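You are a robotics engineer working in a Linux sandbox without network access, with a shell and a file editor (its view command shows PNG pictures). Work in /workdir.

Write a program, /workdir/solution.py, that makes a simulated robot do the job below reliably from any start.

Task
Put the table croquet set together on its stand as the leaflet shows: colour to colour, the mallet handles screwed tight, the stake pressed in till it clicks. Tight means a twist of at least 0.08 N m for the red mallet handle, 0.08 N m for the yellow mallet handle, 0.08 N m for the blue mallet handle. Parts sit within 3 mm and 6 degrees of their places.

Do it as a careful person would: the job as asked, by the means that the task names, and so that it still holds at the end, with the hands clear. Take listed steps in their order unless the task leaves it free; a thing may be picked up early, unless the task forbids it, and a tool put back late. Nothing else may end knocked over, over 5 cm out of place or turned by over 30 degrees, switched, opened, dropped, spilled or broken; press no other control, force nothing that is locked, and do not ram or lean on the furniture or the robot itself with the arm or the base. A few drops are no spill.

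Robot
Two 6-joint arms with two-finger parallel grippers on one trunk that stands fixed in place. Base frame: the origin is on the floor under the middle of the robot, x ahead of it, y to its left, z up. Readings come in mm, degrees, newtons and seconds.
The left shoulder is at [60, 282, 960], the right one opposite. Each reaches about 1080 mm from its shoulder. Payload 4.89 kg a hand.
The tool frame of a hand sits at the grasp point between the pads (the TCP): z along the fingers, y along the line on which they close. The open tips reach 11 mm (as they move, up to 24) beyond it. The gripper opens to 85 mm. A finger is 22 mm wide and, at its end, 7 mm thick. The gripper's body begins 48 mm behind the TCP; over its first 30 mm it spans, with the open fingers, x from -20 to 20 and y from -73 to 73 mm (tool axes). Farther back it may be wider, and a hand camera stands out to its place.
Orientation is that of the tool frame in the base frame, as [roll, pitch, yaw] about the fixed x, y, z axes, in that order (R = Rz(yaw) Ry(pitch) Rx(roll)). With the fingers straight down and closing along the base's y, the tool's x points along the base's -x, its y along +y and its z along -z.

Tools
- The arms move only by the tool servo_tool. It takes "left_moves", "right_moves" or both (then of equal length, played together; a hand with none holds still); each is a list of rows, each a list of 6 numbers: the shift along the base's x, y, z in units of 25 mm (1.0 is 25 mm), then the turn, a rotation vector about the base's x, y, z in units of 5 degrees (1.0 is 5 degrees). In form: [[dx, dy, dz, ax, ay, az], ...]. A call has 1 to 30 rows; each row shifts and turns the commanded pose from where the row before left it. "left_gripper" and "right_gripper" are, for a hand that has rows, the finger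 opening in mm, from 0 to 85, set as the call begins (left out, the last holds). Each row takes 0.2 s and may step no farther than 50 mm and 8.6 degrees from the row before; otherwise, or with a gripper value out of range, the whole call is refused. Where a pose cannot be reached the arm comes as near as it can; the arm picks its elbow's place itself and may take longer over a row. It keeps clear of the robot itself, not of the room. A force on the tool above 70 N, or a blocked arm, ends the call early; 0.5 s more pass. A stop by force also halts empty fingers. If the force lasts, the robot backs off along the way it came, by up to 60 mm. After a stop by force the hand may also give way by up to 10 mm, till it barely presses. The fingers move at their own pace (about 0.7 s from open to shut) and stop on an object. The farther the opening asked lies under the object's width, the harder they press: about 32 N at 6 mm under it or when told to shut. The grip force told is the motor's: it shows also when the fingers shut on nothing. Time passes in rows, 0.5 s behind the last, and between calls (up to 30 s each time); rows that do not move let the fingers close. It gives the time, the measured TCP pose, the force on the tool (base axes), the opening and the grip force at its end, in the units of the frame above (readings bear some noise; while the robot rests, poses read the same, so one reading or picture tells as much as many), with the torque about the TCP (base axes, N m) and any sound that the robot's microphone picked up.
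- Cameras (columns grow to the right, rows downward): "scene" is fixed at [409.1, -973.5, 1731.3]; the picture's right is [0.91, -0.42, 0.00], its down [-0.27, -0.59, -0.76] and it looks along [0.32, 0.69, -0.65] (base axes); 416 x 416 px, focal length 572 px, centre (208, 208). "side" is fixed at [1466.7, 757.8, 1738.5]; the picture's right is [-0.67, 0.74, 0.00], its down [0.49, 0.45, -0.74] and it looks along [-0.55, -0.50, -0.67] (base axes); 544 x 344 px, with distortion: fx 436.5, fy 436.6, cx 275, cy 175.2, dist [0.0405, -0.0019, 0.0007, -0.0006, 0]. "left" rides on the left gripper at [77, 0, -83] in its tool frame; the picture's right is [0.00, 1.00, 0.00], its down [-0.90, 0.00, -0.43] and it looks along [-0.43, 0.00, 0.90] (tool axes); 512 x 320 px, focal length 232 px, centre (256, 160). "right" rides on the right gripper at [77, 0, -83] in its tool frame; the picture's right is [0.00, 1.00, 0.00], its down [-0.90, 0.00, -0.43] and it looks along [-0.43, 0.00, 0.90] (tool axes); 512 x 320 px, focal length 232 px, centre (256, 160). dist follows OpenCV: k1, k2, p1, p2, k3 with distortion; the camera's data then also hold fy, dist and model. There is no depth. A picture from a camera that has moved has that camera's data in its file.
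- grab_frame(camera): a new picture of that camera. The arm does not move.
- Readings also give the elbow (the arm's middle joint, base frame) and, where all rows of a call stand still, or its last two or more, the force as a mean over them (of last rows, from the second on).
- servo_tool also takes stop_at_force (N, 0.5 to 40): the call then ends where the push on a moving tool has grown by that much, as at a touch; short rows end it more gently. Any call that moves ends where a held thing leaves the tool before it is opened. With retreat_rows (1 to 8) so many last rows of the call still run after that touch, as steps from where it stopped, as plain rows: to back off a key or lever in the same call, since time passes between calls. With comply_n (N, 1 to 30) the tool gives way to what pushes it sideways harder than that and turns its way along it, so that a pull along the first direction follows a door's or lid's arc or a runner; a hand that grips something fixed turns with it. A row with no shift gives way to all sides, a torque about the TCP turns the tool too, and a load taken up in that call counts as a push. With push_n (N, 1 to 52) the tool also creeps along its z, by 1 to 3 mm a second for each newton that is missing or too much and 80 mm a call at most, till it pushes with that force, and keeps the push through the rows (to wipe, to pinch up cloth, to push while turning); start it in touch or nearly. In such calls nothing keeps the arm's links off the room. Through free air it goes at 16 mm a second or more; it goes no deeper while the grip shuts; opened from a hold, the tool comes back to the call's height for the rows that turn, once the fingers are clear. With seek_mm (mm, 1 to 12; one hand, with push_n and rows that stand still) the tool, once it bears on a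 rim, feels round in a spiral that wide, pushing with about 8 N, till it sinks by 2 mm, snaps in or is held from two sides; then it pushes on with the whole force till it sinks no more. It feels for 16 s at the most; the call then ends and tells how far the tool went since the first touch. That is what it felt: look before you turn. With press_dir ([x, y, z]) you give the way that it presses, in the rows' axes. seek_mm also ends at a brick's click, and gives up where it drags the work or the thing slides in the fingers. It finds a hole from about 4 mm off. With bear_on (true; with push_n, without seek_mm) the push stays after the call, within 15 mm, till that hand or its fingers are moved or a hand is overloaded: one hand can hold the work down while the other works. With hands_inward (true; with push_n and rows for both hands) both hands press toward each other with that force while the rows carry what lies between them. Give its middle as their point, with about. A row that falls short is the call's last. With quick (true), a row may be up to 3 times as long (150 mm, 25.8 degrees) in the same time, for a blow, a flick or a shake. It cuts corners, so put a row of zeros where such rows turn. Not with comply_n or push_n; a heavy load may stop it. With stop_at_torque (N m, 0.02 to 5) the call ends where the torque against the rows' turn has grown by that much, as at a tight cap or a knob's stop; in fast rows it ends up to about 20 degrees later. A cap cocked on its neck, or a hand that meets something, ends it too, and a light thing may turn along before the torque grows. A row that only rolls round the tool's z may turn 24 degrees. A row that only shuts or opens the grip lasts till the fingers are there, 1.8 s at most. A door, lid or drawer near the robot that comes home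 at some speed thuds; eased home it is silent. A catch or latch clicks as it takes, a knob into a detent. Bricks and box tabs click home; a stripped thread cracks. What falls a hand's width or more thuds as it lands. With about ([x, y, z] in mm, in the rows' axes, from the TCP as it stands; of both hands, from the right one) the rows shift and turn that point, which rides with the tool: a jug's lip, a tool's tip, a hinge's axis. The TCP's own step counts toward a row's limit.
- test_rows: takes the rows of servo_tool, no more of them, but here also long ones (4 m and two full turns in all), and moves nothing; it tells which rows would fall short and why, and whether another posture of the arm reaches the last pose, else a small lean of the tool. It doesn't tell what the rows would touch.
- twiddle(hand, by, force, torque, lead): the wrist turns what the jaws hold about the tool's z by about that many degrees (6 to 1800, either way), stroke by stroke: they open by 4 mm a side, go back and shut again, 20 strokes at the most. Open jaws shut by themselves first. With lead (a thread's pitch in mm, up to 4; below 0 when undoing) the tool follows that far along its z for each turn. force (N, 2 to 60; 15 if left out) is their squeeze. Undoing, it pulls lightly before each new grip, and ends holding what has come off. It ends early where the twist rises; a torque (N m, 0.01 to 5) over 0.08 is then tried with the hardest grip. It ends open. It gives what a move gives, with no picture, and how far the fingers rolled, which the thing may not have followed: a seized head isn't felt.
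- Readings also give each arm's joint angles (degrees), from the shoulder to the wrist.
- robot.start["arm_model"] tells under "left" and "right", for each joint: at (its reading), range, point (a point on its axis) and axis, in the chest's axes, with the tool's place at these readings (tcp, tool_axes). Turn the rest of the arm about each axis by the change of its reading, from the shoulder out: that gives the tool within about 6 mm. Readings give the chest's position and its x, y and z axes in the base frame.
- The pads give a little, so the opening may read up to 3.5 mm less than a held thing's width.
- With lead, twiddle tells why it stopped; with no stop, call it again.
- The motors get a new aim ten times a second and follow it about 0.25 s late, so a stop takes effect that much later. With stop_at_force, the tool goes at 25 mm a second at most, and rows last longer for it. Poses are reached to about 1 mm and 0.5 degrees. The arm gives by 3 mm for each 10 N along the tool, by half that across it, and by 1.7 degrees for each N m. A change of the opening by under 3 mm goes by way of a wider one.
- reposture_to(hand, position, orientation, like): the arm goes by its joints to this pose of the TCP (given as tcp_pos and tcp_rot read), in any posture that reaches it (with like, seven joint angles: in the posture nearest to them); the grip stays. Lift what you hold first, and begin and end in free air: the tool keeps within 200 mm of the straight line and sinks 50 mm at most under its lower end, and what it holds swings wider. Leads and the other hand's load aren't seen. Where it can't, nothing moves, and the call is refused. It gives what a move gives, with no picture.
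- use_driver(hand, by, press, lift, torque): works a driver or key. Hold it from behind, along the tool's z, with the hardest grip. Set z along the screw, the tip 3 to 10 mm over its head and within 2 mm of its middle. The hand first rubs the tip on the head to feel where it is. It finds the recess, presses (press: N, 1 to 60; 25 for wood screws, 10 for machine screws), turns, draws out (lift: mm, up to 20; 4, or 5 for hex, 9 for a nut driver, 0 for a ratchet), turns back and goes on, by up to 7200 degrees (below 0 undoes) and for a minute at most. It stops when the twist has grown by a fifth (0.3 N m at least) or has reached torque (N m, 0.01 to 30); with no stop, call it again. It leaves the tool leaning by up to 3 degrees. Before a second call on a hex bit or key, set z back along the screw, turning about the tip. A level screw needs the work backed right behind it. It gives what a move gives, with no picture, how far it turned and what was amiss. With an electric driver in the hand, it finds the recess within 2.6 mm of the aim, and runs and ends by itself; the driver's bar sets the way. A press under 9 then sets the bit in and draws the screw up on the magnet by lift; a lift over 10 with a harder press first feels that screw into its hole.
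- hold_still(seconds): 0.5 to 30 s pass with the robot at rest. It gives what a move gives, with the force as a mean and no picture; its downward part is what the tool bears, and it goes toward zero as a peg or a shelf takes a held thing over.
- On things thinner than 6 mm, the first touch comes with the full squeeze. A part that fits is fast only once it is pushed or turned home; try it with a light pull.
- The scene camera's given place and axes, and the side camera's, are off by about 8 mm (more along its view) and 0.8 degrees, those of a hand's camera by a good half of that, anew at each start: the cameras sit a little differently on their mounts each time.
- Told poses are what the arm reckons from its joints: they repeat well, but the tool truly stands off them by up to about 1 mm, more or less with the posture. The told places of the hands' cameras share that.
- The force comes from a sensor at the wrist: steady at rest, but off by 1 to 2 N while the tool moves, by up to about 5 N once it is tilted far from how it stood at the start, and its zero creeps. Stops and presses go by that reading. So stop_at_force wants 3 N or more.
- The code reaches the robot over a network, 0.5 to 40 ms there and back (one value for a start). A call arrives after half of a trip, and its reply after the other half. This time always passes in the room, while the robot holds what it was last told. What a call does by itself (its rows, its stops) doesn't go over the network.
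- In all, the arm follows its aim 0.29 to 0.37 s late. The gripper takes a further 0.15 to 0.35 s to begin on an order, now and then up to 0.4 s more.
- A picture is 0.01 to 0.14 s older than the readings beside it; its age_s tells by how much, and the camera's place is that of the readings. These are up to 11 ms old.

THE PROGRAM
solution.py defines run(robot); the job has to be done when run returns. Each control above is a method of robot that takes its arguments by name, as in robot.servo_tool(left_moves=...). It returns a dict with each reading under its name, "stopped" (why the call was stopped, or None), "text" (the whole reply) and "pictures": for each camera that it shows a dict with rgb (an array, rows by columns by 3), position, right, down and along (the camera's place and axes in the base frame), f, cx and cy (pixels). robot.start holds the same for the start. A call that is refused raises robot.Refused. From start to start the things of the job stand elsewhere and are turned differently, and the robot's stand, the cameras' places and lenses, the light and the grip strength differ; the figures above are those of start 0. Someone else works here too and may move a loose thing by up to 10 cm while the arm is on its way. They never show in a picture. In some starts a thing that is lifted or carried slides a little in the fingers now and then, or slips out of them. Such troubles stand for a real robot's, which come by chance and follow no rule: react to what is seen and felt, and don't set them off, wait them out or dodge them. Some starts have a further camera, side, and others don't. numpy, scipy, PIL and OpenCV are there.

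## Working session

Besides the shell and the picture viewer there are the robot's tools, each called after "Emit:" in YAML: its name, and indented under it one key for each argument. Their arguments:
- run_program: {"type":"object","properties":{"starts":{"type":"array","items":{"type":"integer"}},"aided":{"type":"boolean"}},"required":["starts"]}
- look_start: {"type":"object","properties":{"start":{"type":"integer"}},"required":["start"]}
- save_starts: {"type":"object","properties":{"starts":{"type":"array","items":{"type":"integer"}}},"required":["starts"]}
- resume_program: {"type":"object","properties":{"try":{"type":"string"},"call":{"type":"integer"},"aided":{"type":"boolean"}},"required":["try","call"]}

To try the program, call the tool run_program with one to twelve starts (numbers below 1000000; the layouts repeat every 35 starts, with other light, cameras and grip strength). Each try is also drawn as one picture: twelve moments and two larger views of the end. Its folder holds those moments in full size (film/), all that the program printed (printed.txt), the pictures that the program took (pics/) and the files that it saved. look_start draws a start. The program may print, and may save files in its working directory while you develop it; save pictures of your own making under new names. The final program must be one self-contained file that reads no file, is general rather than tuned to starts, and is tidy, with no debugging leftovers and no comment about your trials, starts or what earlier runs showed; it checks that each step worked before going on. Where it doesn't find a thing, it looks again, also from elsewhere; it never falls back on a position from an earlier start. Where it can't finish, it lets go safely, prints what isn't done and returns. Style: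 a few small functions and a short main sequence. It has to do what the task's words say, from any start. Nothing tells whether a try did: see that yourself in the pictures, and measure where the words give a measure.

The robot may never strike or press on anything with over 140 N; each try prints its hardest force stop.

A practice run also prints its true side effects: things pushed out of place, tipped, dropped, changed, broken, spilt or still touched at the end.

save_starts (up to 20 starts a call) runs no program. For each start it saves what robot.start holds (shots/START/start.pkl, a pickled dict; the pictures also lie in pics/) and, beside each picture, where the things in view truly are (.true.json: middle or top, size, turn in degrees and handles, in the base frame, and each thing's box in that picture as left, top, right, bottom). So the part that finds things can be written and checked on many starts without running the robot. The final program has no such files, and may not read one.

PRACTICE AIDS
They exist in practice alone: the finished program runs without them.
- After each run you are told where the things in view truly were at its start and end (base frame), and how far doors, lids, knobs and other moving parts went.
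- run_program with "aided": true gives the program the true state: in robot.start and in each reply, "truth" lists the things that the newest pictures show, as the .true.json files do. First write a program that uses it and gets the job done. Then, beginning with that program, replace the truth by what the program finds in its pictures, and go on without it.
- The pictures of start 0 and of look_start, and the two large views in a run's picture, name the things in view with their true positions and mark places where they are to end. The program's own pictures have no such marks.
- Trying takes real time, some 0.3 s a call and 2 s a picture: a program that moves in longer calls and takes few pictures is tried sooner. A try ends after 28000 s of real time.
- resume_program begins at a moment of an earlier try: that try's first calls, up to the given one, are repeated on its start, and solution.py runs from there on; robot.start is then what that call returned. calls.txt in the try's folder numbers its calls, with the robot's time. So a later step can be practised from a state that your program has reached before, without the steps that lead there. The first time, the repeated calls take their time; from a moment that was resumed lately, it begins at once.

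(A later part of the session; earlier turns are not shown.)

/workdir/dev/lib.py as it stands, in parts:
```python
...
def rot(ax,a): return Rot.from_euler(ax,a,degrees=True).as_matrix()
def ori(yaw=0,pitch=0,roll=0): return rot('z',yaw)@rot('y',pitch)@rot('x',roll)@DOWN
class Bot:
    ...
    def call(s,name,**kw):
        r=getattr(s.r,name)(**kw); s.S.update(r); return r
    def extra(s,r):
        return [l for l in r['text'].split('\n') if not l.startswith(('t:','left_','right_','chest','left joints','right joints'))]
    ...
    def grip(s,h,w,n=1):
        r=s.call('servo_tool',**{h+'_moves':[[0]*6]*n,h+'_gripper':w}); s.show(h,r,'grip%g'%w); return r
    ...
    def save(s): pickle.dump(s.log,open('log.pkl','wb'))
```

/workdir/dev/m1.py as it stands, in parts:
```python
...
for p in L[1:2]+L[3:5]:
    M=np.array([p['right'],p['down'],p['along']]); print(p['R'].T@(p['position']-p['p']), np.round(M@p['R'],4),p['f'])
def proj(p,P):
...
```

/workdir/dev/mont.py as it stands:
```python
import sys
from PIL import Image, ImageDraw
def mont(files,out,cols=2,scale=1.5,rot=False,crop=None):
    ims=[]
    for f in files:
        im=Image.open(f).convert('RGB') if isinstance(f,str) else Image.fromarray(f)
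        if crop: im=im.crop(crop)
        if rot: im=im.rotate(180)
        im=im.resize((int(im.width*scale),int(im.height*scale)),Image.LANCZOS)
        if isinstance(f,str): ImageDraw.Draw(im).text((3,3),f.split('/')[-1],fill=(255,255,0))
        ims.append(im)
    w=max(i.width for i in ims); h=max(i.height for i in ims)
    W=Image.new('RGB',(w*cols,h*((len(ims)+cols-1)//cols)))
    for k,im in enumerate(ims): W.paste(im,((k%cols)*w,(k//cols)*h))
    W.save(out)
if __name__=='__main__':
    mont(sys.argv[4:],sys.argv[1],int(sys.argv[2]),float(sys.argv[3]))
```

View /workdir/v/a.png

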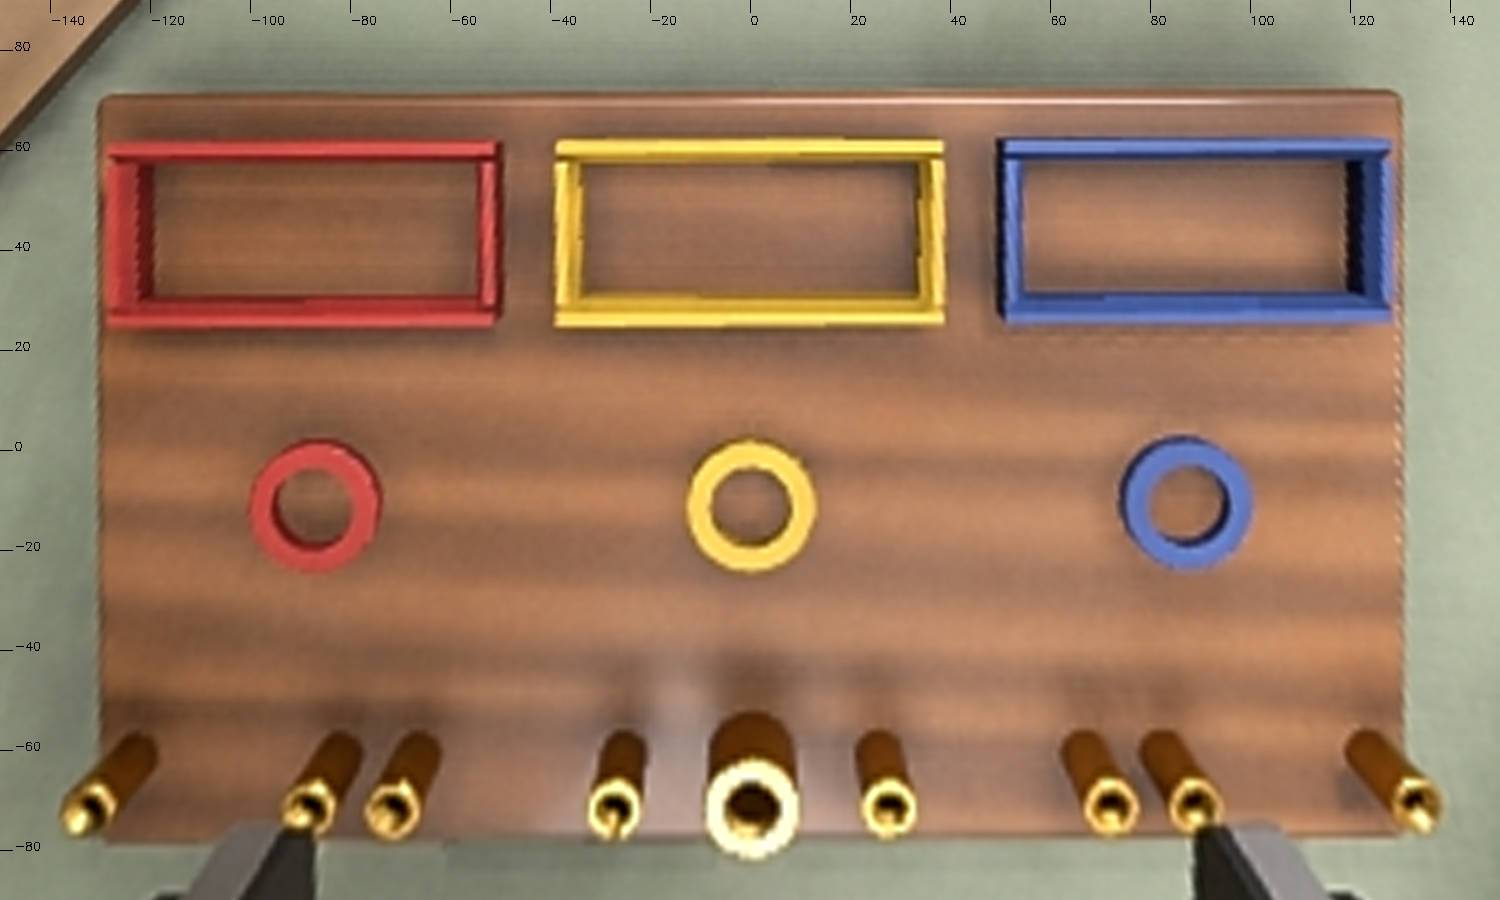

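```bash
cd /workdir; cat > dev/vis.py <<'E'
import numpy as np, cv2
from scipy.spatial.transform import Rotation as Rot
from scipy.optimize import least_squares
from scipy.ndimage import map_coordinates
def ramp(x,w): return np.clip(.5+x/w,0,1)
class View:
    def __init__(s,pic,gain=(1,1,1)):
        s.rgb=cv2.GaussianBlur(pic['rgb'].astype(np.float32),(0,0),.6)*np.float32(gain)
        s.c=np.array(pic['position'],float); s.M=Rot.from_matrix(np.array([pic['right'],pic['down'],pic['along']])).as_matrix()
        s.f=pic['f']; s.pp=np.array([pic['cx'],pic['cy']],float); s.mount=np.zeros(6); s.k=np.zeros(4)
        lg=np.log(s.rgb+4); a=lg[...,0]-lg[...,1]; b=lg[...,1]-lg[...,2]
        s.maps=dict(red=ramp(a-.5*b-.5,.3),yellow=np.minimum(ramp(b-.7*a-.5,.3),ramp(.5-a,.2)),blue=ramp(-.1-b,.3),wood=ramp(a-.08,.15))
    def project(s,P,mount=None,k=None):
        m=s.mount if mount is None else mount; k=s.k if k is None else k
        q=((P-s.c)@s.M.T-m[:3])@Rot.from_rotvec(m[3:],degrees=True).as_matrix()
        x=q[...,:2]/np.maximum(q[...,2:],1)
        return s.pp+k[2:]+s.f*x*(1+k[0]+k[1]*(x**2).sum(-1,keepdims=True))
def sample(img,uv):
    uv=uv.astype(np.float32); return cv2.remap(img,uv[...,0],uv[...,1],cv2.INTER_LINEAR,borderMode=cv2.BORDER_REPLICATE)
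def outline(uv,step=2.5):
    h=cv2.convexHull(uv.astype(np.float32),returnPoints=False).ravel(); nx=np.roll(h,-1)
    d=uv[nx]-uv[h]; ln=np.linalg.norm(d,axis=1)+1e-9; cum=np.r_[0,np.cumsum(ln)]
    at=np.linspace(0,cum[-1],int(np.clip(cum[-1]/step,8,200)),endpoint=False); k=np.searchsorted(cum,at,'right')-1
    return h[k],nx[k],((at-cum[k])/ln[k])[:,None],np.c_[d[k,1],-d[k,0]]/ln[k,None]
def edges(view,uv,n,paint,reach):
    t=np.arange(-reach-2,reach+2.01,.5); pts=uv[:,None]+t[None,:,None]*n[:,None]
    m=sample(view.maps[paint],pts); rgb=sample(view.rgb,pts)
    g=np.linalg.norm(rgb[:,2:]-rgb[:,:-2],axis=2)[:,3:-3]
    gate=m[:,:-8]-m[:,8:]
    peak=np.zeros(g.shape,bool); peak[:,1:-1]=(g[:,1:-1]>=g[:,2:])&(g[:,1:-1]>g[:,:-2])
    sc=peak*np.where(gate>.4,gate,0)*np.sqrt(g)*np.exp(-.5*(t[4:-4]/reach)**2)
    j=sc.argmax(1).clip(1,g.shape[1]-2); i=np.arange(len(j))
    off=t[4:-4][j]+.25*(g[i,j+1]-g[i,j-1])/np.maximum(2*g[i,j]-g[i,j+1]-g[i,j-1],1e-3)
    ok=(sc.max(1)>1)&(uv>3).all(1)&(uv<np.array(view.rgb.shape[1::-1])-4).all(1)
    return ok,(uv*n).sum(1)+off
def ring(r,z,n=36,c=(0,0)):
    a=np.arange(n)*2*np.pi/n; return np.c_[c[0]+r*np.cos(a),c[1]+r*np.sin(a),np.full(n,z)]
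def slab(a,b,z,r=0,c=(0,0)):
    if r==0: return np.array([[c[0]+i*a,c[1]+j*b,z] for i in(-1,1) for j in(-1,1)],float)
    t=np.radians([0,30,60,90]); return np.array([[c[0]+i*(a-r+r*np.cos(x)),c[1]+j*(b-r+r*np.sin(x)),z] for i in(-1,1) for j in(-1,1) for x in t])
def fit(views,model,x0,sig,reaches=(12,6,3,2,2),cams=None,verbose=False):
    """model(x,i)->list of (pts,paint); cams(x,i)->(mount,k)"""
    x=np.array(x0,float); sig=np.array(sig,float); cams=cams or (lambda x,i:(None,None))
    for reach in reaches:
        C=[]
        for i,v in enumerate(views):
            for j,(P,paint) in enumerate(model(x,i)):
                uv=v.project(P,*cams(x,i)); a,b,s,n=outline(uv); p=uv[a]*(1-s)+uv[b]*s
                ok,d=edges(v,p,n,paint,reach)
                if ok.any(): C.append((i,j,a[ok],b[ok],s[ok],n[ok],d[ok]))
        def res(x,split=False):
            Ms={i:model(x,i) for i in range(len(views))}; out=[]
            for i,j,a,b,s,n,d in C:
                uv=views[i].project(Ms[i][j][0],*cams(x,i)); out.append(((uv[a]*(1-s)+uv[b]*s)*n).sum(1)-d)
            return out if split else np.concatenate(out)
        for it in range(3):
            r=res(x); J=np.stack([(res(x+np.eye(len(x))[k]*sig[k]*1e-3)-r)/1e-3 for k in range(len(x))],1)
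            w=1/(1+(r/(reach*.2))**2)/.5**2/4
            H=J.T@(J*w[:,None])+np.eye(len(x)); x=x-sig*np.linalg.solve(H,J.T@(w*r)+(x-x0)/sig)
        if verbose: print(reach,len(r),np.median(abs(r)))
    return x,np.sqrt(np.diag(np.linalg.inv(H)))*sig,[(c[0],c[1],q) for c,q in zip(C,res(x,True))]
def draw(view,shapes,scale=2,cam=(None,None)):
    im=cv2.resize(view.rgb.clip(0,255).astype(np.uint8),None,fx=scale,fy=scale,interpolation=cv2.INTER_CUBIC)
    for P,paint in shapes:
        uv=view.project(P,*cam); h=cv2.convexHull(uv.astype(np.float32)); cv2.polylines(im,[np.int32(((h+.5)*scale-.5)*16)],True,(255,0,255),1,cv2.LINE_AA,4)
    return im
E
cat > dev/m2.py <<'E'
import pickle,sys
from vis import *
from lib import rot
from mont import mont
A=pickle.load(open('/workdir/runs/006_start35/log.pkl','rb')); B=pickle.load(open('/workdir/runs/005_start0/log.pkl','rb'))
names='bu bv bz cu cv ch ca cb ca0 cb0 ru rv rz rr'.split()
g0=[130,75,18, 87,46,30,38.5,18.5,37,17, 87,-10,21,13]
def shapes(g):
    bu,bv,bz,cu,cv,ch,ca,cb,ca0,cb0,ru,rv,rz,rr=g
    S=[(np.r_[slab(bu,bv,1,2),slab(bu,bv,bz-1.5,2),slab(bu-1.5,bv-1.5,bz,1)],'wood')]
    for k,c in ((-1,'red'),(0,'yellow'),(1,'blue')):
        S.append((np.r_[slab(ca0,cb0,bz,0,(k*cu,cv)),slab(ca,cb,ch,0,(k*cu,cv))],c))
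        S.append((np.r_[ring(rr,bz,36,(k*ru,rv)),ring(rr,rz,36,(k*ru,rv))],c))
    return S
for pics,pose in (([A[i] for i in (1,3,4,5,6,7,8,9,10)],[824,-45,740,130]),([B[i] for i in (9,10,11,12,13)],[887,-25,740,133]),([B[i] for i in (19,20,21,22,23,24)],[887,-25,740,133])):
    V=[View(p) for p in pics]
    def model(x,i):
        R=rot('z',x[3]); return [(P@R.T+x[:3],c) for P,c in shapes(x[14:])]
    cams=lambda x,i:(x[4:10],x[10:14])
    x0=pose+[0]*10+g0
    x,sd,R=fit(V,model,x0,[3,3,.01,2]+[4]*3+[.5]*3+[.01,.01,1,1]+[2]*14,(14,8,4,2,2,2),cams,False)
    print('pose',x[:4].round(2),'mount',x[4:10].round(2),sd[4:10].round(2),'k',x[10:14].round(4),sd[10:14].round(4))
    print({n:(round(float(a),2),round(float(b),2)) for n,a,b in zip(names,x[14:],sd[14:])})
    print([round(float(np.median(abs(np.concatenate([q for i,j,q in R if i==k])))),2) for k in range(len(V))])
    if pics[0] is A[1]: mont([draw(V[i],model(x,i),1.8,cams(x,i)) for i in (1,4,5,7)],'/workdir/v/a.png',2,1)
E
cd dev; time python3 m2.py
```

```text
pose [825.62 -45.1  740.   130.24] mount [-1.58 -2.83 -6.52 -0.19 -0.03  0.03] [0.09 0.17 0.16 0.06 0.03 0.03] k [-0.0013 -0.0012 -0.5412 -0.0021] [0.0011 0.0009 0.1774 0.2979]
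{'bu': (134.73, 0.13), 'bv': (77.28, 0.07), 'bz': (20.48, 0.16), 'cu': (87.94, 0.1), 'cv': (50.15, 0.07), 'ch': (29.5, 0.16), 'ca': (37.89, 0.06), 'cb': (17.91, 0.07), 'ca0': (37.72, 0.11), 'cb0': (17.74, 0.03), 'ru': (88.04, 0.07), 'rv': (-5.84, 0.07), 'rz': (24.41, 0.16), 'rr': (12.65, 0.04)}
[0.28, 0.31, 0.48, 0.26, 0.25, 0.17, 0.22, 0.28, 0.18]
pose [889.02 -27.14 740.   132.56] mount [ 0.39 -2.26 -2.98  0.02 -0.13 -0.25] [0.3  0.25 0.52 0.1  0.12 0.07] k [-4.000e-04 -3.100e-03 -1.423e-01 -4.355e-01] [0.0027 0.0022 0.5941 0.3983]
{'bu': (136.43, 0.33), 'bv': (78.07, 0.22), 'bz': (17.95, 0.25), 'cu': (88.98, 0.21), 'cv': (50.71, 0.16), 'ch': (27.27, 0.25), 'ca': (38.28, 0.16), 'cb': (18.1, 0.09), 'ca0': (38.2, 0.14), 'cb0': (18.07, 0.1), 'ru': (89.2, 0.22), 'rv': (-6.02, 0.15), 'rz': (21.78, 0.29), 'rr': (12.91, 0.09)}
[0.3, 0.17, 0.18, 0.2, 0.32]
pose [887.9  -26.76 740.   132.57] mount [ 1.49 -0.52  7.7   0.28 -0.44  0.36] [0.11 0.23 0.45 0.08 0.04 0.03] k [ 1.300e-03  2.000e-04  1.288e-01 -2.761e-01] [0.0014 0.001  0.1927 0.3421]
{'bu': (134.61, 0.13), 'bv': (77.05, 0.11), 'bz': (17.24, 0.44), 'cu': (87.78, 0.07), 'cv': (49.92, 0.09), 'ch': (26.63, 0.44), 'ca': (37.76, 0.07), 'cb': (17.87, 0.07), 'ca0': (37.36, 0.07), 'cb0': (17.63, 0.06), 'ru': (88.03, 0.11), 'rv': (-6.24, 0.11), 'rz': (21.13, 0.45), 'rr': (12.63, 0.07)}
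[0.22, 0.19, 0.27, 0.3, 0.24, 0.19]
real	0m12.068s
user	0m16.125s
sys	0m0.260s
```

View /workdir/v/a.png

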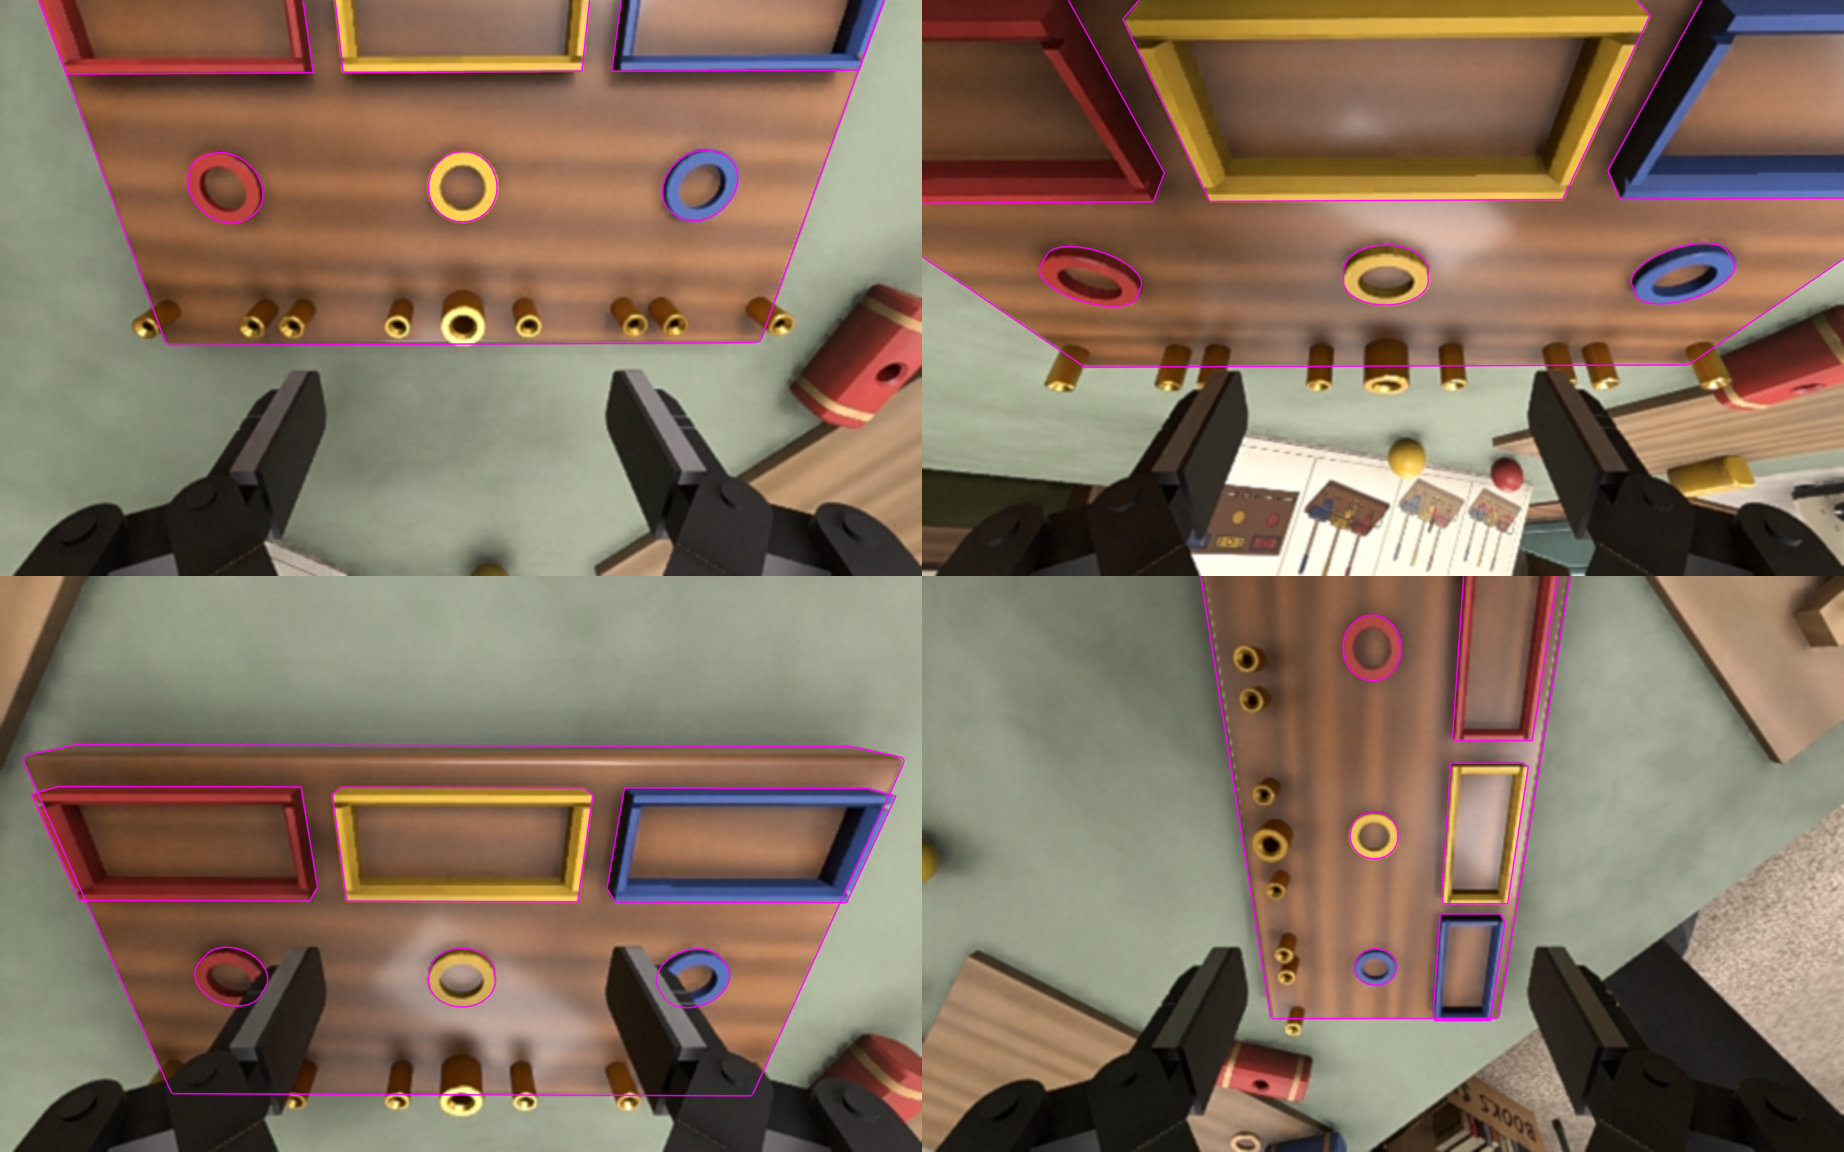

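```bash
cd /workdir; cat >> dev/lib.py <<'E'
CAM_P=np.array([76.5,0,-83.3]); CAM_M=Rot.from_matrix([[0,1,0],[-.9025,0,-.4307],[-.4307,0,.9025]]).as_matrix()
class Bot2(Bot):
    def __init__(s,robot):
        super().__init__(robot); s.cmd={h:s.pose(h) for h in('left','right')}; s.T={}
    def go(s,h,p=None,R=None,step=40,grip=None,quiet=False,**kw):
        p0,R0=s.cmd[h]
        if R is None: R=R0
        if p is None: p=p0
        p=np.array(p,float); d=p-p0; w=Rot.from_matrix(R@R0.T).as_rotvec(degrees=True)
        n=int(min(30,max(1,np.ceil(np.linalg.norm(d)/step),np.ceil(np.linalg.norm(w)/8))))
        if grip is not None: kw[h+'_gripper']=grip
        r=s.call('servo_tool',**{h+'_moves':[list(d/n/25)+list(w/n/5)]*n},**kw)
        s.cmd[h]=(p,R)
        if r['stopped'] or 'out of reach' in r['text'] or 'push_n' in kw: s.sync(h)
        if not quiet: s.show(h,r,np.round(p,1))
        return r
    def sync(s,h): s.cmd[h]=s.pose(h)
    def up(s,h,dz,**kw): return s.go(h,s.cmd[h][0]+[0,0,dz],**kw)
    def snap(s,h,tag=''):
        pic=super().snap(h,tag)
        if h in s.cmd:
            R=np.array([pic['right'],pic['down'],pic['along']]).T@CAM_M
            pic['cmd']=s.cmd[h]
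            print('   snap',len(s.log)-1,tag,'cam in cmd frame',np.round(s.cmd[h][1].T@(pic['position']-s.cmd[h][0]),2),np.round(Rot.from_matrix(s.cmd[h][1].T@R).as_rotvec(degrees=True),2))
        return pic
    def truth(s,name,cam='scene'):
        T=[t for t in s.r.grab_frame(camera=cam)['truth'] if name in t['name']]
        if not T and cam=='scene': return s.truth(name,'side')
        for t in T: print('   TRUTH',{k:v for k,v in t.items() if k not in('size','box')})
        return T
    def show(s,h,r,tag=''):
        print(h[0],tag,'->',r[h+'_tcp_pos'],'F',r[h+'_force'],'M',r[h+'_moment'],'o',r[h+'_opening'],r[h+'_finger_force'],'t',r['t'],[x[:260] for x in s.extra(r)])
E
cat > solution.py <<'E'
import sys; sys.path.insert(0,'/workdir/dev')
from lib import *
def run(robot):
    b=Bot2(robot)
    def stand():
        t=b.truth('stand')[0]; c=np.array(t['centre']); Rs=rot('z',t['yaw'])
        return (lambda u,v,z: np.array([*(c+Rs@[u,v,0])[:2],z])), t['yaw']
    wrap=lambda a:(a+90)%180-90
    h='left'
    for k,col in ((0,'yellow'),(-1,'red')):
        for i in range(2):
            t=b.truth(col+' mallet head')[0]; c=np.array(t['centre'])
            b.go(h,c+[0,0,80],ori(wrap(t['yaw'])),grip=45); b.grip(h,45,8)
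        b.go(h,c+[0,0,18],stop_at_force=6); b.grip(h,0); b.up(h,80); b.snap(h,'held head')
        L,yaw=stand()
        b.go(h,L(88*k,50,850),ori(wrap(yaw))); b.grip(h,0,8); L,yaw=stand()
        b.go(h,L(88*k,50,805),ori(wrap(yaw))); b.snap(h,'over cradle')
        b.go(h,L(88*k,50,783),step=2,stop_at_force=5); b.snap(h,'in cradle'); b.grip(h,36); b.up(h,80); b.snap(h,'placed'); b.truth(col+' mallet head')
    b.go(h,[600,350,1000],ori(0))
    h='right'
    for i in range(2):
        t=b.truth('yellow mallet handle')[0]; c=np.array(t['centre'])
        b.go(h,[*c[:2],990],ori(0),grip=36); b.grip(h,36,8)
    b.snap(h,'over handle')
    b.go(h,[*c[:2],935],stop_at_force=6); b.snap(h,'at handle'); b.grip(h,0); b.up(h,20); b.snap(h,'lifted'); b.up(h,60); b.snap(h,'lifted')
    L,yaw=stand()
    b.go(h,L(0,50,1015),ori(0)); b.grip(h,0,8)
    t=b.truth('yellow mallet head')[0]; c=np.array(t['centre'])
    b.go(h,[*c[:2],935-748+786+6]); b.snap(h,'over hole')
    b.go('left',c+[-40,170,50],ori(-90,-50),grip=85); b.snap('left','side')
    b.go(h,[*c[:2],950],step=1,stop_at_force=4); b.snap(h,'touch'); b.snap('left','side'); b.truth('yellow mallet handle')
    b.save()
E
```

```text
(no output)
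```

Emit:
run_program:
  starts: [6]
  aided: true

```text
start 6: the program ran to its end; ended at 74 s after 71 calls; force stops 0; side effects: cq handle yellow is still touched; picture: runs/007_start6/film.png
truly, at the start (base frame, mm): croquet stand middle [697.0, -27.0, 758.0], turned -71.0 degrees; red mallet head middle [888.0, 133.0, 753.0], turned -46.0 degrees; red croquet ball middle [684.0, 169.0, 756.0], turned -159.0 degrees; yellow mallet head middle [864.0, 310.0, 761.0], turned 86.0 degrees; yellow croquet ball middle [703.0, 304.0, 764.0], turned -5.0 degrees; blue mallet head middle [681.0, 464.0, 758.0], turned -101.0 degrees; blue croquet ball middle [914.0, 349.0, 764.0], turned -109.0 degrees; wire hoop middle [679.0, -285.0, 782.0], turned -90.0 degrees; wire hoop middle [754.0, -285.0, 782.0], turned -90.0 degrees; wire hoop middle [678.0, -395.0, 782.0], turned -90.0 degrees; wire hoop middle [753.0, -395.0, 782.0], turned -90.0 degrees; red mallet handle middle [865.0, -370.0, 849.0], turned -90.0 degrees; yellow mallet handle middle [865.0, -250.0, 849.0], turned -90.0 degrees; blue mallet handle middle [865.0, -310.0, 849.0], turned -90.0 degrees; striped stake middle [865.0, -430.0, 803.0], turned -90.0 degrees; croquet parts board middle [775.0, -340.0, 751.0], turned -90.0 degrees
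truly, at the end (base frame, mm): croquet stand middle [697.0, -27.0, 758.0], turned -71.0 degrees; red mallet head middle [716.0, 73.0, 773.0], turned -71.0 degrees; red croquet ball middle [684.0, 169.0, 756.0], turned -159.0 degrees; yellow mallet head middle [744.0, -9.0, 777.0], turned -73.0 degrees; yellow croquet ball middle [703.0, 304.0, 764.0], turned -5.0 degrees; blue mallet head middle [681.0, 464.0, 758.0], turned -101.0 degrees; blue croquet ball middle [914.0, 349.0, 764.0], turned -109.0 degrees; wire hoop middle [679.0, -285.0, 782.0], turned -90.0 degrees; wire hoop middle [754.0, -285.0, 782.0], turned -90.0 degrees; wire hoop middle [678.0, -395.0, 782.0], turned -90.0 degrees; wire hoop middle [753.0, -395.0, 782.0], turned -90.0 degrees; red mallet handle middle [865.0, -370.0, 849.0], turned -90.0 degrees; yellow mallet handle middle [744.0, -9.0, 890.0], turned -90.0 degrees; blue mallet handle middle [865.0, -310.0, 849.0], turned -90.0 degrees; striped stake middle [865.0, -430.0, 803.0], turned -90.0 degrees; croquet parts board middle [775.0, 320.0, 746.0], turned -90.0 degrees
, 0.4, -0.1] M [-0.08, 0.0, -0.01] o 36.3 0.1 t 54.9 []
   TRUTH {'name': 'yellow mallet handle', 'centre': [865.0, -250.0, 849.0], 'yaw': -90.0, 'tilt': 0, 'foot_top_z': [748.0, 950.0]}
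r [ 865. -250.  990.] -> [864.8, -250.1, 989.4] F [-0.1, 0.5, 0.0] M [-0.09, 0.0, -0.01] o 36.3 0.0 t 55.7 []
r grip36 -> [864.8, -250.1, 989.4] F [0.3, 0.3, 0.0] M [-0.06, 0.03, 0.0] o 36.3 0.1 t 57.9 []
   snap 8 over handle cam in cmd frame [ 76.6  -1.5 -83.4] [-0.26 -0.08  0.04]
r [ 865. -250.  935.] -> [865.4, -249.8, 935.1] F [0.8, 0.1, -0.2] M [-0.03, 0.13, 0.0] o 36.3 0.0 t 60.7 []
   snap 9 at handle cam in cmd frame [ 76.3  -1.1 -83.7] [-0.26 -0.08  0.04]
r grip0 -> [865.5, -249.8, 935.0] F [0.7, 0.2, -0.7] M [-0.05, 0.09, 0.01] o 15.9 36.2 t 62.0 []
r [ 865. -250.  955.] -> [865.3, -250.0, 954.3] F [0.8, 0.1, -0.8] M [-0.05, 0.12, -0.01] o 15.9 36.5 t 62.8 []
   snap 10 lifted cam in cmd frame [ 75.6  -1.  -83.3] [-0.05  0.12  0.06]
r [ 865. -250. 1015.] -> [865.8, -249.8, 1015.0] F [0.1, 0.8, -1.2] M [-0.13, 0.0, 0.01] o 15.9 37.5 t 63.8 []
   snap 11 lifted cam in cmd frame [ 75.7  -0.4 -83.6] [0.03 0.12 0.04]
   TRUTH {'name': 'croquet stand', 'centre': [697.0, -27.0, 758.0], 'yaw': -71.0, 'tilt': 0, 'foot_top_z': [740.0, 776.0]}
r [ 744.3  -10.7 1015. ] -> [744.8, -10.3, 1014.8] F [0.6, -0.1, -1.5] M [-0.01, 0.06, 0.02] o 15.9 36.7 t 65.8 []
r grip0 -> [744.9, -10.5, 1014.8] F [0.5, 0.7, -1.1] M [-0.1, 0.07, 0.01] o 15.9 36.3 t 68.0 []
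   TRUTH {'name': 'yellow mallet head', 'centre': [744.0, -9.0, 777.0], 'yaw': -73.0, 'tilt': 8, 'foot_top_z': [760.0, 795.0]}
r [744.  -9. 979.] -> [744.7, -9.0, 979.1] F [0.1, 0.1, -0.2] M [-0.04, 0.01, 0.01] o 15.9 37.3 t 68.8 []
   snap 12 over hole cam in cmd frame [ 75.7  -0.9 -83.8] [0.03 0.03 0.03]
l [704. 161. 827.] -> [703.9, 162.0, 827.2] F [-0.2, -2.0, -1.4] M [0.07, -0.08, 0.07] o 85.1 0.0 t 72.1 []
   snap 13 side cam in cmd frame [ 77.57  -0.3  -83.73] [-0.2   0.01  0.13]
r [744.  -9. 950.] -> [744.7, -9.0, 975.0] F [0.6, 0.9, -0.2] M [-0.13, 0.07, 0.0] o 15.9 36.8 t 74.3 ["stopped in row 8 (right hand): the force on the tool changed by as much as was asked; the commanded pose now lies on the row's line, as far along as the tool got"]
   snap 14 touch cam in cmd frame [ 76.35  -0.7  -83.67] [ 0.05 -0.02  0.03]
   snap 15 side cam in cmd frame [ 77.71  -0.4  -83.74] [-0.32  0.01  0.02]
   TRUTH {'name': 'yellow mallet handle', 'centre': [744.0, -9.0, 890.0], 'yaw': -90.0, 'tilt': 0, 'foot_top_z': [788.0, 991.0]}
```

```bash
cd /workdir; cut -c1-220 runs/007*/printed.txt | grep -v "grip45\|grip36"; tail -3 runs/007*/calls.txt; python3 -c "
import pickle,sys; sys.path.insert(0,'dev')
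from mont import *
L=pickle.load(open('runs/007_start6/log.pkl','rb'))
mont([L[i]['rgb'][20:300,96:416] for i in (1,2,3,9,10,12,13,14,15)],'v/a.png',3,1.7)
"
```

```text
   TRUTH {'name': 'yellow mallet head', 'centre': [864.0, 310.0, 761.0], 'yaw': 86.0, 'tilt': 0, 'foot_top_z': [748.0, 774.0]}
l [864. 310. 841.] -> [864.2, 310.0, 840.6] F [-0.3, 0.0, 0.3] M [-0.03, -0.05, 0.0] o 45.1 0.1 t 3.1 []
   TRUTH {'name': 'yellow mallet head', 'centre': [864.0, 310.0, 761.0], 'yaw': 86.0, 'tilt': 0, 'foot_top_z': [748.0, 774.0]}
l [864. 310. 841.] -> [863.9, 310.3, 840.9] F [0.2, -0.1, -0.3] M [0.01, 0.03, 0.0] o 45.1 0.1 t 6.1 []
l [864. 310. 779.] -> [864.0, 310.4, 778.7] F [-0.2, -0.1, -0.1] M [0.01, -0.02, 0.01] o 45.1 0.1 t 11.4 []
l grip0 -> [864.0, 310.4, 778.7] F [-0.2, -0.3, -0.1] M [0.05, -0.02, 0.02] o 25.9 36.6 t 12.8 []
l [864. 310. 859.] -> [864.0, 310.5, 858.4] F [0.3, 0.0, -0.6] M [-0.01, 0.03, 0.01] o 25.9 36.3 t 13.8 []
   snap 0 held head cam in cmd frame [ 76.16  -0.31 -82.9 ] [-0.01  0.18 -0.08]
   TRUTH {'name': 'croquet stand', 'centre': [697.0, -27.0, 758.0], 'yaw': -71.0, 'tilt': 0, 'foot_top_z': [740.0, 776.0]}
l [744.3 -10.7 850. ] -> [743.9, -9.3, 848.4] F [-0.2, 0.2, -0.2] M [-0.03, -0.02, 0.01] o 25.9 37.0 t 18.4 []
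l grip0 -> [744.0, -9.3, 848.6] F [0.1, -0.2, -0.5] M [0.01, 0.03, 0.0] o 25.9 36.8 t 20.6 []
   TRUTH {'name': 'croquet stand', 'centre': [697.0, -27.0, 758.0], 'yaw': -71.0, 'tilt': 0, 'foot_top_z': [740.0, 776.0]}
l [744.3 -10.7 805. ] -> [744.1, -9.1, 803.4] F [0.0, -0.1, -0.3] M [0.02, -0.01, 0.02] o 25.9 37.2 t 21.6 []
   snap 1 over cradle cam in cmd frame [ 78.6    0.33 -81.4 ] [ 0.11 -0.01 -0.03]
l [744.3 -10.7 783. ] -> [744.2, -9.2, 799.6] F [-0.4, -0.2, 0.9] M [0.04, -0.07, 0.0] o 25.9 37.2 t 23.2 ["stopped in row 5 (left hand): the force on the tool changed by as much as was asked; the commanded pose now lies
   snap 2 in cradle cam in cmd frame [ 76.91  -0.21 -83.1 ] [-0.02  0.05 -0.04]
l [744.2  -9.2 879.6] -> [744.1, -9.3, 879.4] F [0.0, 0.0, -1.1] M [0.0, -0.01, -0.01] o 35.9 0.1 t 25.4 []
   snap 3 placed cam in cmd frame [ 77.2   -0.43 -82.6 ] [-0.05 -0.   -0.05]
   TRUTH {'name': 'yellow mallet head', 'centre': [744.0, -9.0, 777.0], 'yaw': -73.0, 'tilt': 8, 'foot_top_z': [760.0, 795.0]}
   TRUTH {'name': 'red mallet head', 'centre': [888.0, 133.0, 753.0], 'yaw': -46.0, 'tilt': 0, 'foot_top_z': [740.0, 766.0]}
l [888. 133. 833.] -> [888.0, 133.2, 833.1] F [0.0, -0.3, 0.3] M [0.04, -0.02, -0.01] o 45.1 0.0 t 27.3 []
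   TRUTH {'name': 'red mallet head', 'centre': [888.0, 133.0, 753.0], 'yaw': -46.0, 'tilt': 0, 'foot_top_z': [740.0, 766.0]}
l [888. 133. 833.] -> [887.5, 132.9, 832.4] F [-0.4, -0.4, 0.0] M [0.05, -0.07, 0.01] o 45.1 0.0 t 30.3 []
l [888. 133. 771.] -> [887.8, 133.1, 770.6] F [-0.3, -0.4, 0.0] M [0.05, -0.05, 0.01] o 45.1 0.1 t 35.6 []
l grip0 -> [887.9, 133.1, 770.8] F [0.0, -0.1, 0.1] M [0.0, 0.0, 0.01] o 25.9 36.9 t 37.6 []
l [888. 133. 851.] -> [888.0, 132.6, 849.3] F [0.0, -0.6, -1.1] M [0.08, 0.0, 0.01] o 25.9 36.6 t 38.6 []
   snap 4 held head cam in cmd frame [ 76.65  -0.63 -81.6 ] [-0.11  0.07 -0.05]
   TRUTH {'name': 'croquet stand', 'centre': [697.0, -27.0, 758.0], 'yaw': -71.0, 'tilt': 0, 'foot_top_z': [740.0, 776.0]}
l [715.6  72.5 850. ] -> [714.8, 72.6, 849.6] F [0.6, -0.6, -0.8] M [0.09, 0.09, 0.02] o 25.9 36.6 t 40.2 []
l grip0 -> [715.1, 72.4, 849.9] F [0.0, -0.2, -0.4] M [0.03, 0.0, 0.01] o 25.9 36.8 t 42.4 []
   TRUTH {'name': 'croquet stand', 'centre': [697.0, -27.0, 758.0], 'yaw': -71.0, 'tilt': 0, 'foot_top_z': [740.0, 776.0]}
l [715.6  72.5 805. ] -> [715.4, 72.2, 804.5] F [-0.2, -0.4, -0.4] M [0.05, -0.03, 0.01] o 25.9 36.6 t 43.5 []
   snap 5 over cradle cam in cmd frame [ 76.78  -0.88 -82.6 ] [-0.04 -0.06 -0.31]
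l [715.6  72.5 783. ] -> [715.3, 72.1, 792.3] F [-0.4, -0.6, 0.0] M [0.08, -0.09, 0.01] o 25.9 36.6 t 45.8 ["stopped in row 9 (left hand): the force on the tool changed by as much as was asked; the commanded pose now lie
   snap 6 in cradle cam in cmd frame [ 77.04   0.13 -83.1 ] [-0.09 -0.02 -0.02]
l [715.3  72.1 872.3] -> [715.5, 72.5, 872.3] F [0.2, 0.4, -0.5] M [-0.05, 0.01, 0.0] o 35.9 0.0 t 48.0 []
   snap 7 placed cam in cmd frame [ 77.12   0.8  -83.  ] [-0.11 -0.06  0.5 ]
   TRUTH {'name': 'red mallet head', 'centre': [716.0, 73.0, 773.0], 'yaw': -71.0, 'tilt': 0, 'foot_top_z': [760.0, 786.0]}
l [ 600.  350. 1000.] -> [599.8, 350.7, 1000.4] F [-0.1, 0.3, 0.2] M [-0.04, -0.01, 0.0] o 35.9 0.0 t 50.5 []
   TRUTH {'name': 'yellow mallet handle', 'centre': [865.0, -250.0, 849.0], 'yaw': -90.0, 'tilt': 0, 'foot_top_z': [748.0, 950.0]}
r [ 865. -250.  990.] -> [864.8, -250.0, 989.6] F [-0.3, 1.1, 0.2] M [-0.17, -0.03, -0.01] o 36.3 0.2 t 52.7 []
   TRUTH {'name': 'yellow mallet handle', 'centre': [865.0, -250.0, 849.0], 'yaw': -90.0, 'tilt': 0, 'foot_top_z': [748.0, 950.0]}
r [ 865. -250.  990.] -> [864.8, -250.1, 989.4] F [-0.1, 0.5, 0.0] M [-0.09, 0.0, -0.01] o 36.3 0.0 t 55.7 []
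   snap 8 over handle cam in cmd frame [ 76.6  -1.5 -83.4] [-0.26 -0.08  0.04]
r [ 865. -250.  935.] -> [865.4, -249.8, 935.1] F [0.8, 0.1, -0.2] M [-0.03, 0.13, 0.0] o 36.3 0.0 t 60.7 []
   snap 9 at handle cam in cmd frame [ 76.3  -1.1 -83.7] [-0.26 -0.08  0.04]
r grip0 -> [865.5, -249.8, 935.0] F [0.7, 0.2, -0.7] M [-0.05, 0.09, 0.01] o 15.9 36.2 t 62.0 []
r [ 865. -250.  955.] -> [865.3, -250.0, 954.3] F [0.8, 0.1, -0.8] M [-0.05, 0.12, -0.01] o 15.9 36.5 t 62.8 []
   snap 10 lifted cam in cmd frame [ 75.6  -1.  -83.3] [-0.05  0.12  0.06]
r [ 865. -250. 1015.] -> [865.8, -249.8, 1015.0] F [0.1, 0.8, -1.2] M [-0.13, 0.0, 0.01] o 15.9 37.5 t 63.8 []
   snap 11 lifted cam in cmd frame [ 75.7  -0.4 -83.6] [0.03 0.12 0.04]
   TRUTH {'name': 'croquet stand', 'centre': [697.0, -27.0, 758.0], 'yaw': -71.0, 'tilt': 0, 'foot_top_z': [740.0, 776.0]}
r [ 744.3  -10.7 1015. ] -> [744.8, -10.3, 1014.8] F [0.6, -0.1, -1.5] M [-0.01, 0.06, 0.02] o 15.9 36.7 t 65.8 []
r grip0 -> [744.9, -10.5, 1014.8] F [0.5, 0.7, -1.1] M [-0.1, 0.07, 0.01] o 15.9 36.3 t 68.0 []
   TRUTH {'name': 'yellow mallet head', 'centre': [744.0, -9.0, 777.0], 'yaw': -73.0, 'tilt': 8, 'foot_top_z': [760.0, 795.0]}
r [744.  -9. 979.] -> [744.7, -9.0, 979.1] F [0.1, 0.1, -0.2] M [-0.04, 0.01, 0.01] o 15.9 37.3 t 68.8 []
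   snap 12 over hole cam in cmd frame [ 75.7  -0.9 -83.8] [0.03 0.03 0.03]
l [704. 161. 827.] -> [703.9, 162.0, 827.2] F [-0.2, -2.0, -1.4] M [0.07, -0.08, 0.07] o 85.1 0.0 t 72.1 []
   snap 13 side cam in cmd frame [ 77.57  -0.3  -83.73] [-0.2   0.01  0.13]
r [744.  -9. 950.] -> [744.7, -9.0, 975.0] F [0.6, 0.9, -0.2] M [-0.13, 0.07, 0.0] o 15.9 36.8 t 74.3 ["stopped in row 8 (right hand): the force on the tool changed by as much as was asked; the commanded pose now lies on
   snap 14 touch cam in cmd frame [ 76.35  -0.7  -83.67] [ 0.05 -0.02  0.03]
   snap 15 side cam in cmd frame [ 77.71  -0.4  -83.74] [-0.32  0.01  0.02]
   TRUTH {'name': 'yellow mallet handle', 'centre': [744.0, -9.0, 890.0], 'yaw': -90.0, 'tilt': 0, 'foot_top_z': [788.0, 991.0]}
69 74.3 s grab_frame
70 74.3 s grab_frame
71 74.4 s grab_frame
```

View /workdir/v/a.png

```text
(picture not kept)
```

```bash
cd /workdir; ls dev runs; cat > solution.py <<'E'
import sys; sys.path.insert(0,'/workdir/dev')
from lib import *
def run(robot):
    b=Bot2(robot)
    h='right'
    b.go(h,[720,-30,860],ori(20),grip=85); b.grip(h,85,15)
    b.snap(h)
    for d,n in (([.3,0,0],6),([0,.3,0],6),([0,-.5,0],3),([0,0,-4],4)):
        for k in range(n):
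            b.go(h,b.cmd[h][0]+d,quiet=True); b.snap(h)
    for y in (100,-60,20):
        b.go(h,None,ori(y),quiet=True); b.snap(h)
        b.call('hold_still',seconds=2); b.snap(h)
        b.up(h,-3,quiet=True); b.snap(h)
        b.up(h,3,quiet=True,step=.5); b.snap(h)
    b.truth('stand')
    b.save()
E
cat > dev/m3.py <<'E'
import pickle,sys,glob
from vis import *
from lib import rot,CAM_M,CAM_P
A=pickle.load(open(sorted(glob.glob('/workdir/runs/*/log.pkl'))[-1],'rb'))
S=[(np.r_[slab(135,77.5,1,2),slab(135,77.5,18.5,2),slab(133.5,76,20,1)],'wood')]
for k,c in ((-1,'red'),(0,'yellow'),(1,'blue')):
    S.append((np.r_[slab(37.7,17.7,20,0,(k*88,50)),slab(37.9,17.9,29.3,0,(k*88,50))],c))
    S.append((np.r_[ring(12.7,20,36,(k*88,-6)),ring(12.7,24,36,(k*88,-6))],c))
t=[t for t in A[-1]['truth'] if 'stand' in t['name']][0]
def model(x,i):
    R=rot('z',x[3]); return [(P@R.T+x[:3],c) for P,c in S]
V=[View(p) for p in A]
for v in V: v.pp-=.5
idx=[0,20,21,24,25,28,29]
x,sd,R=fit([V[i] for i in idx],model,[*t['centre'][:2],740,t['yaw']]+[0]*6,[3,3,.01,2]+[4]*3+[.5]*3,(14,8,4,2,2),lambda x,i:(x[4:10],None))
print(x.round(2),sd.round(2))
for p,v in zip(A,V):
    v.mount=x[4:]
    y,sd,R=fit([v],model,x[:4],[3,3,3,2],(4,2,2))
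    pc,Rc=p['cmd']; Rt=v.M.T@CAM_M
    print('cmd',pc.round(1),'tcp-cmd',(p['p']-pc).round(1),'cam-cmd',(v.c-Rt@CAM_P-pc).round(2),'rot',Rot.from_matrix(Rt@Rc.T).as_rotvec(degrees=True).round(2),'stand seen',(y-x[:4]).round(2))
E
```

```text
dev:
__pycache__
lib.py
m1.py
m2.py
mont.py
truth.py
vis.py

runs:
002_start1
004_start0
005_start0
006_start35
007_start6
```

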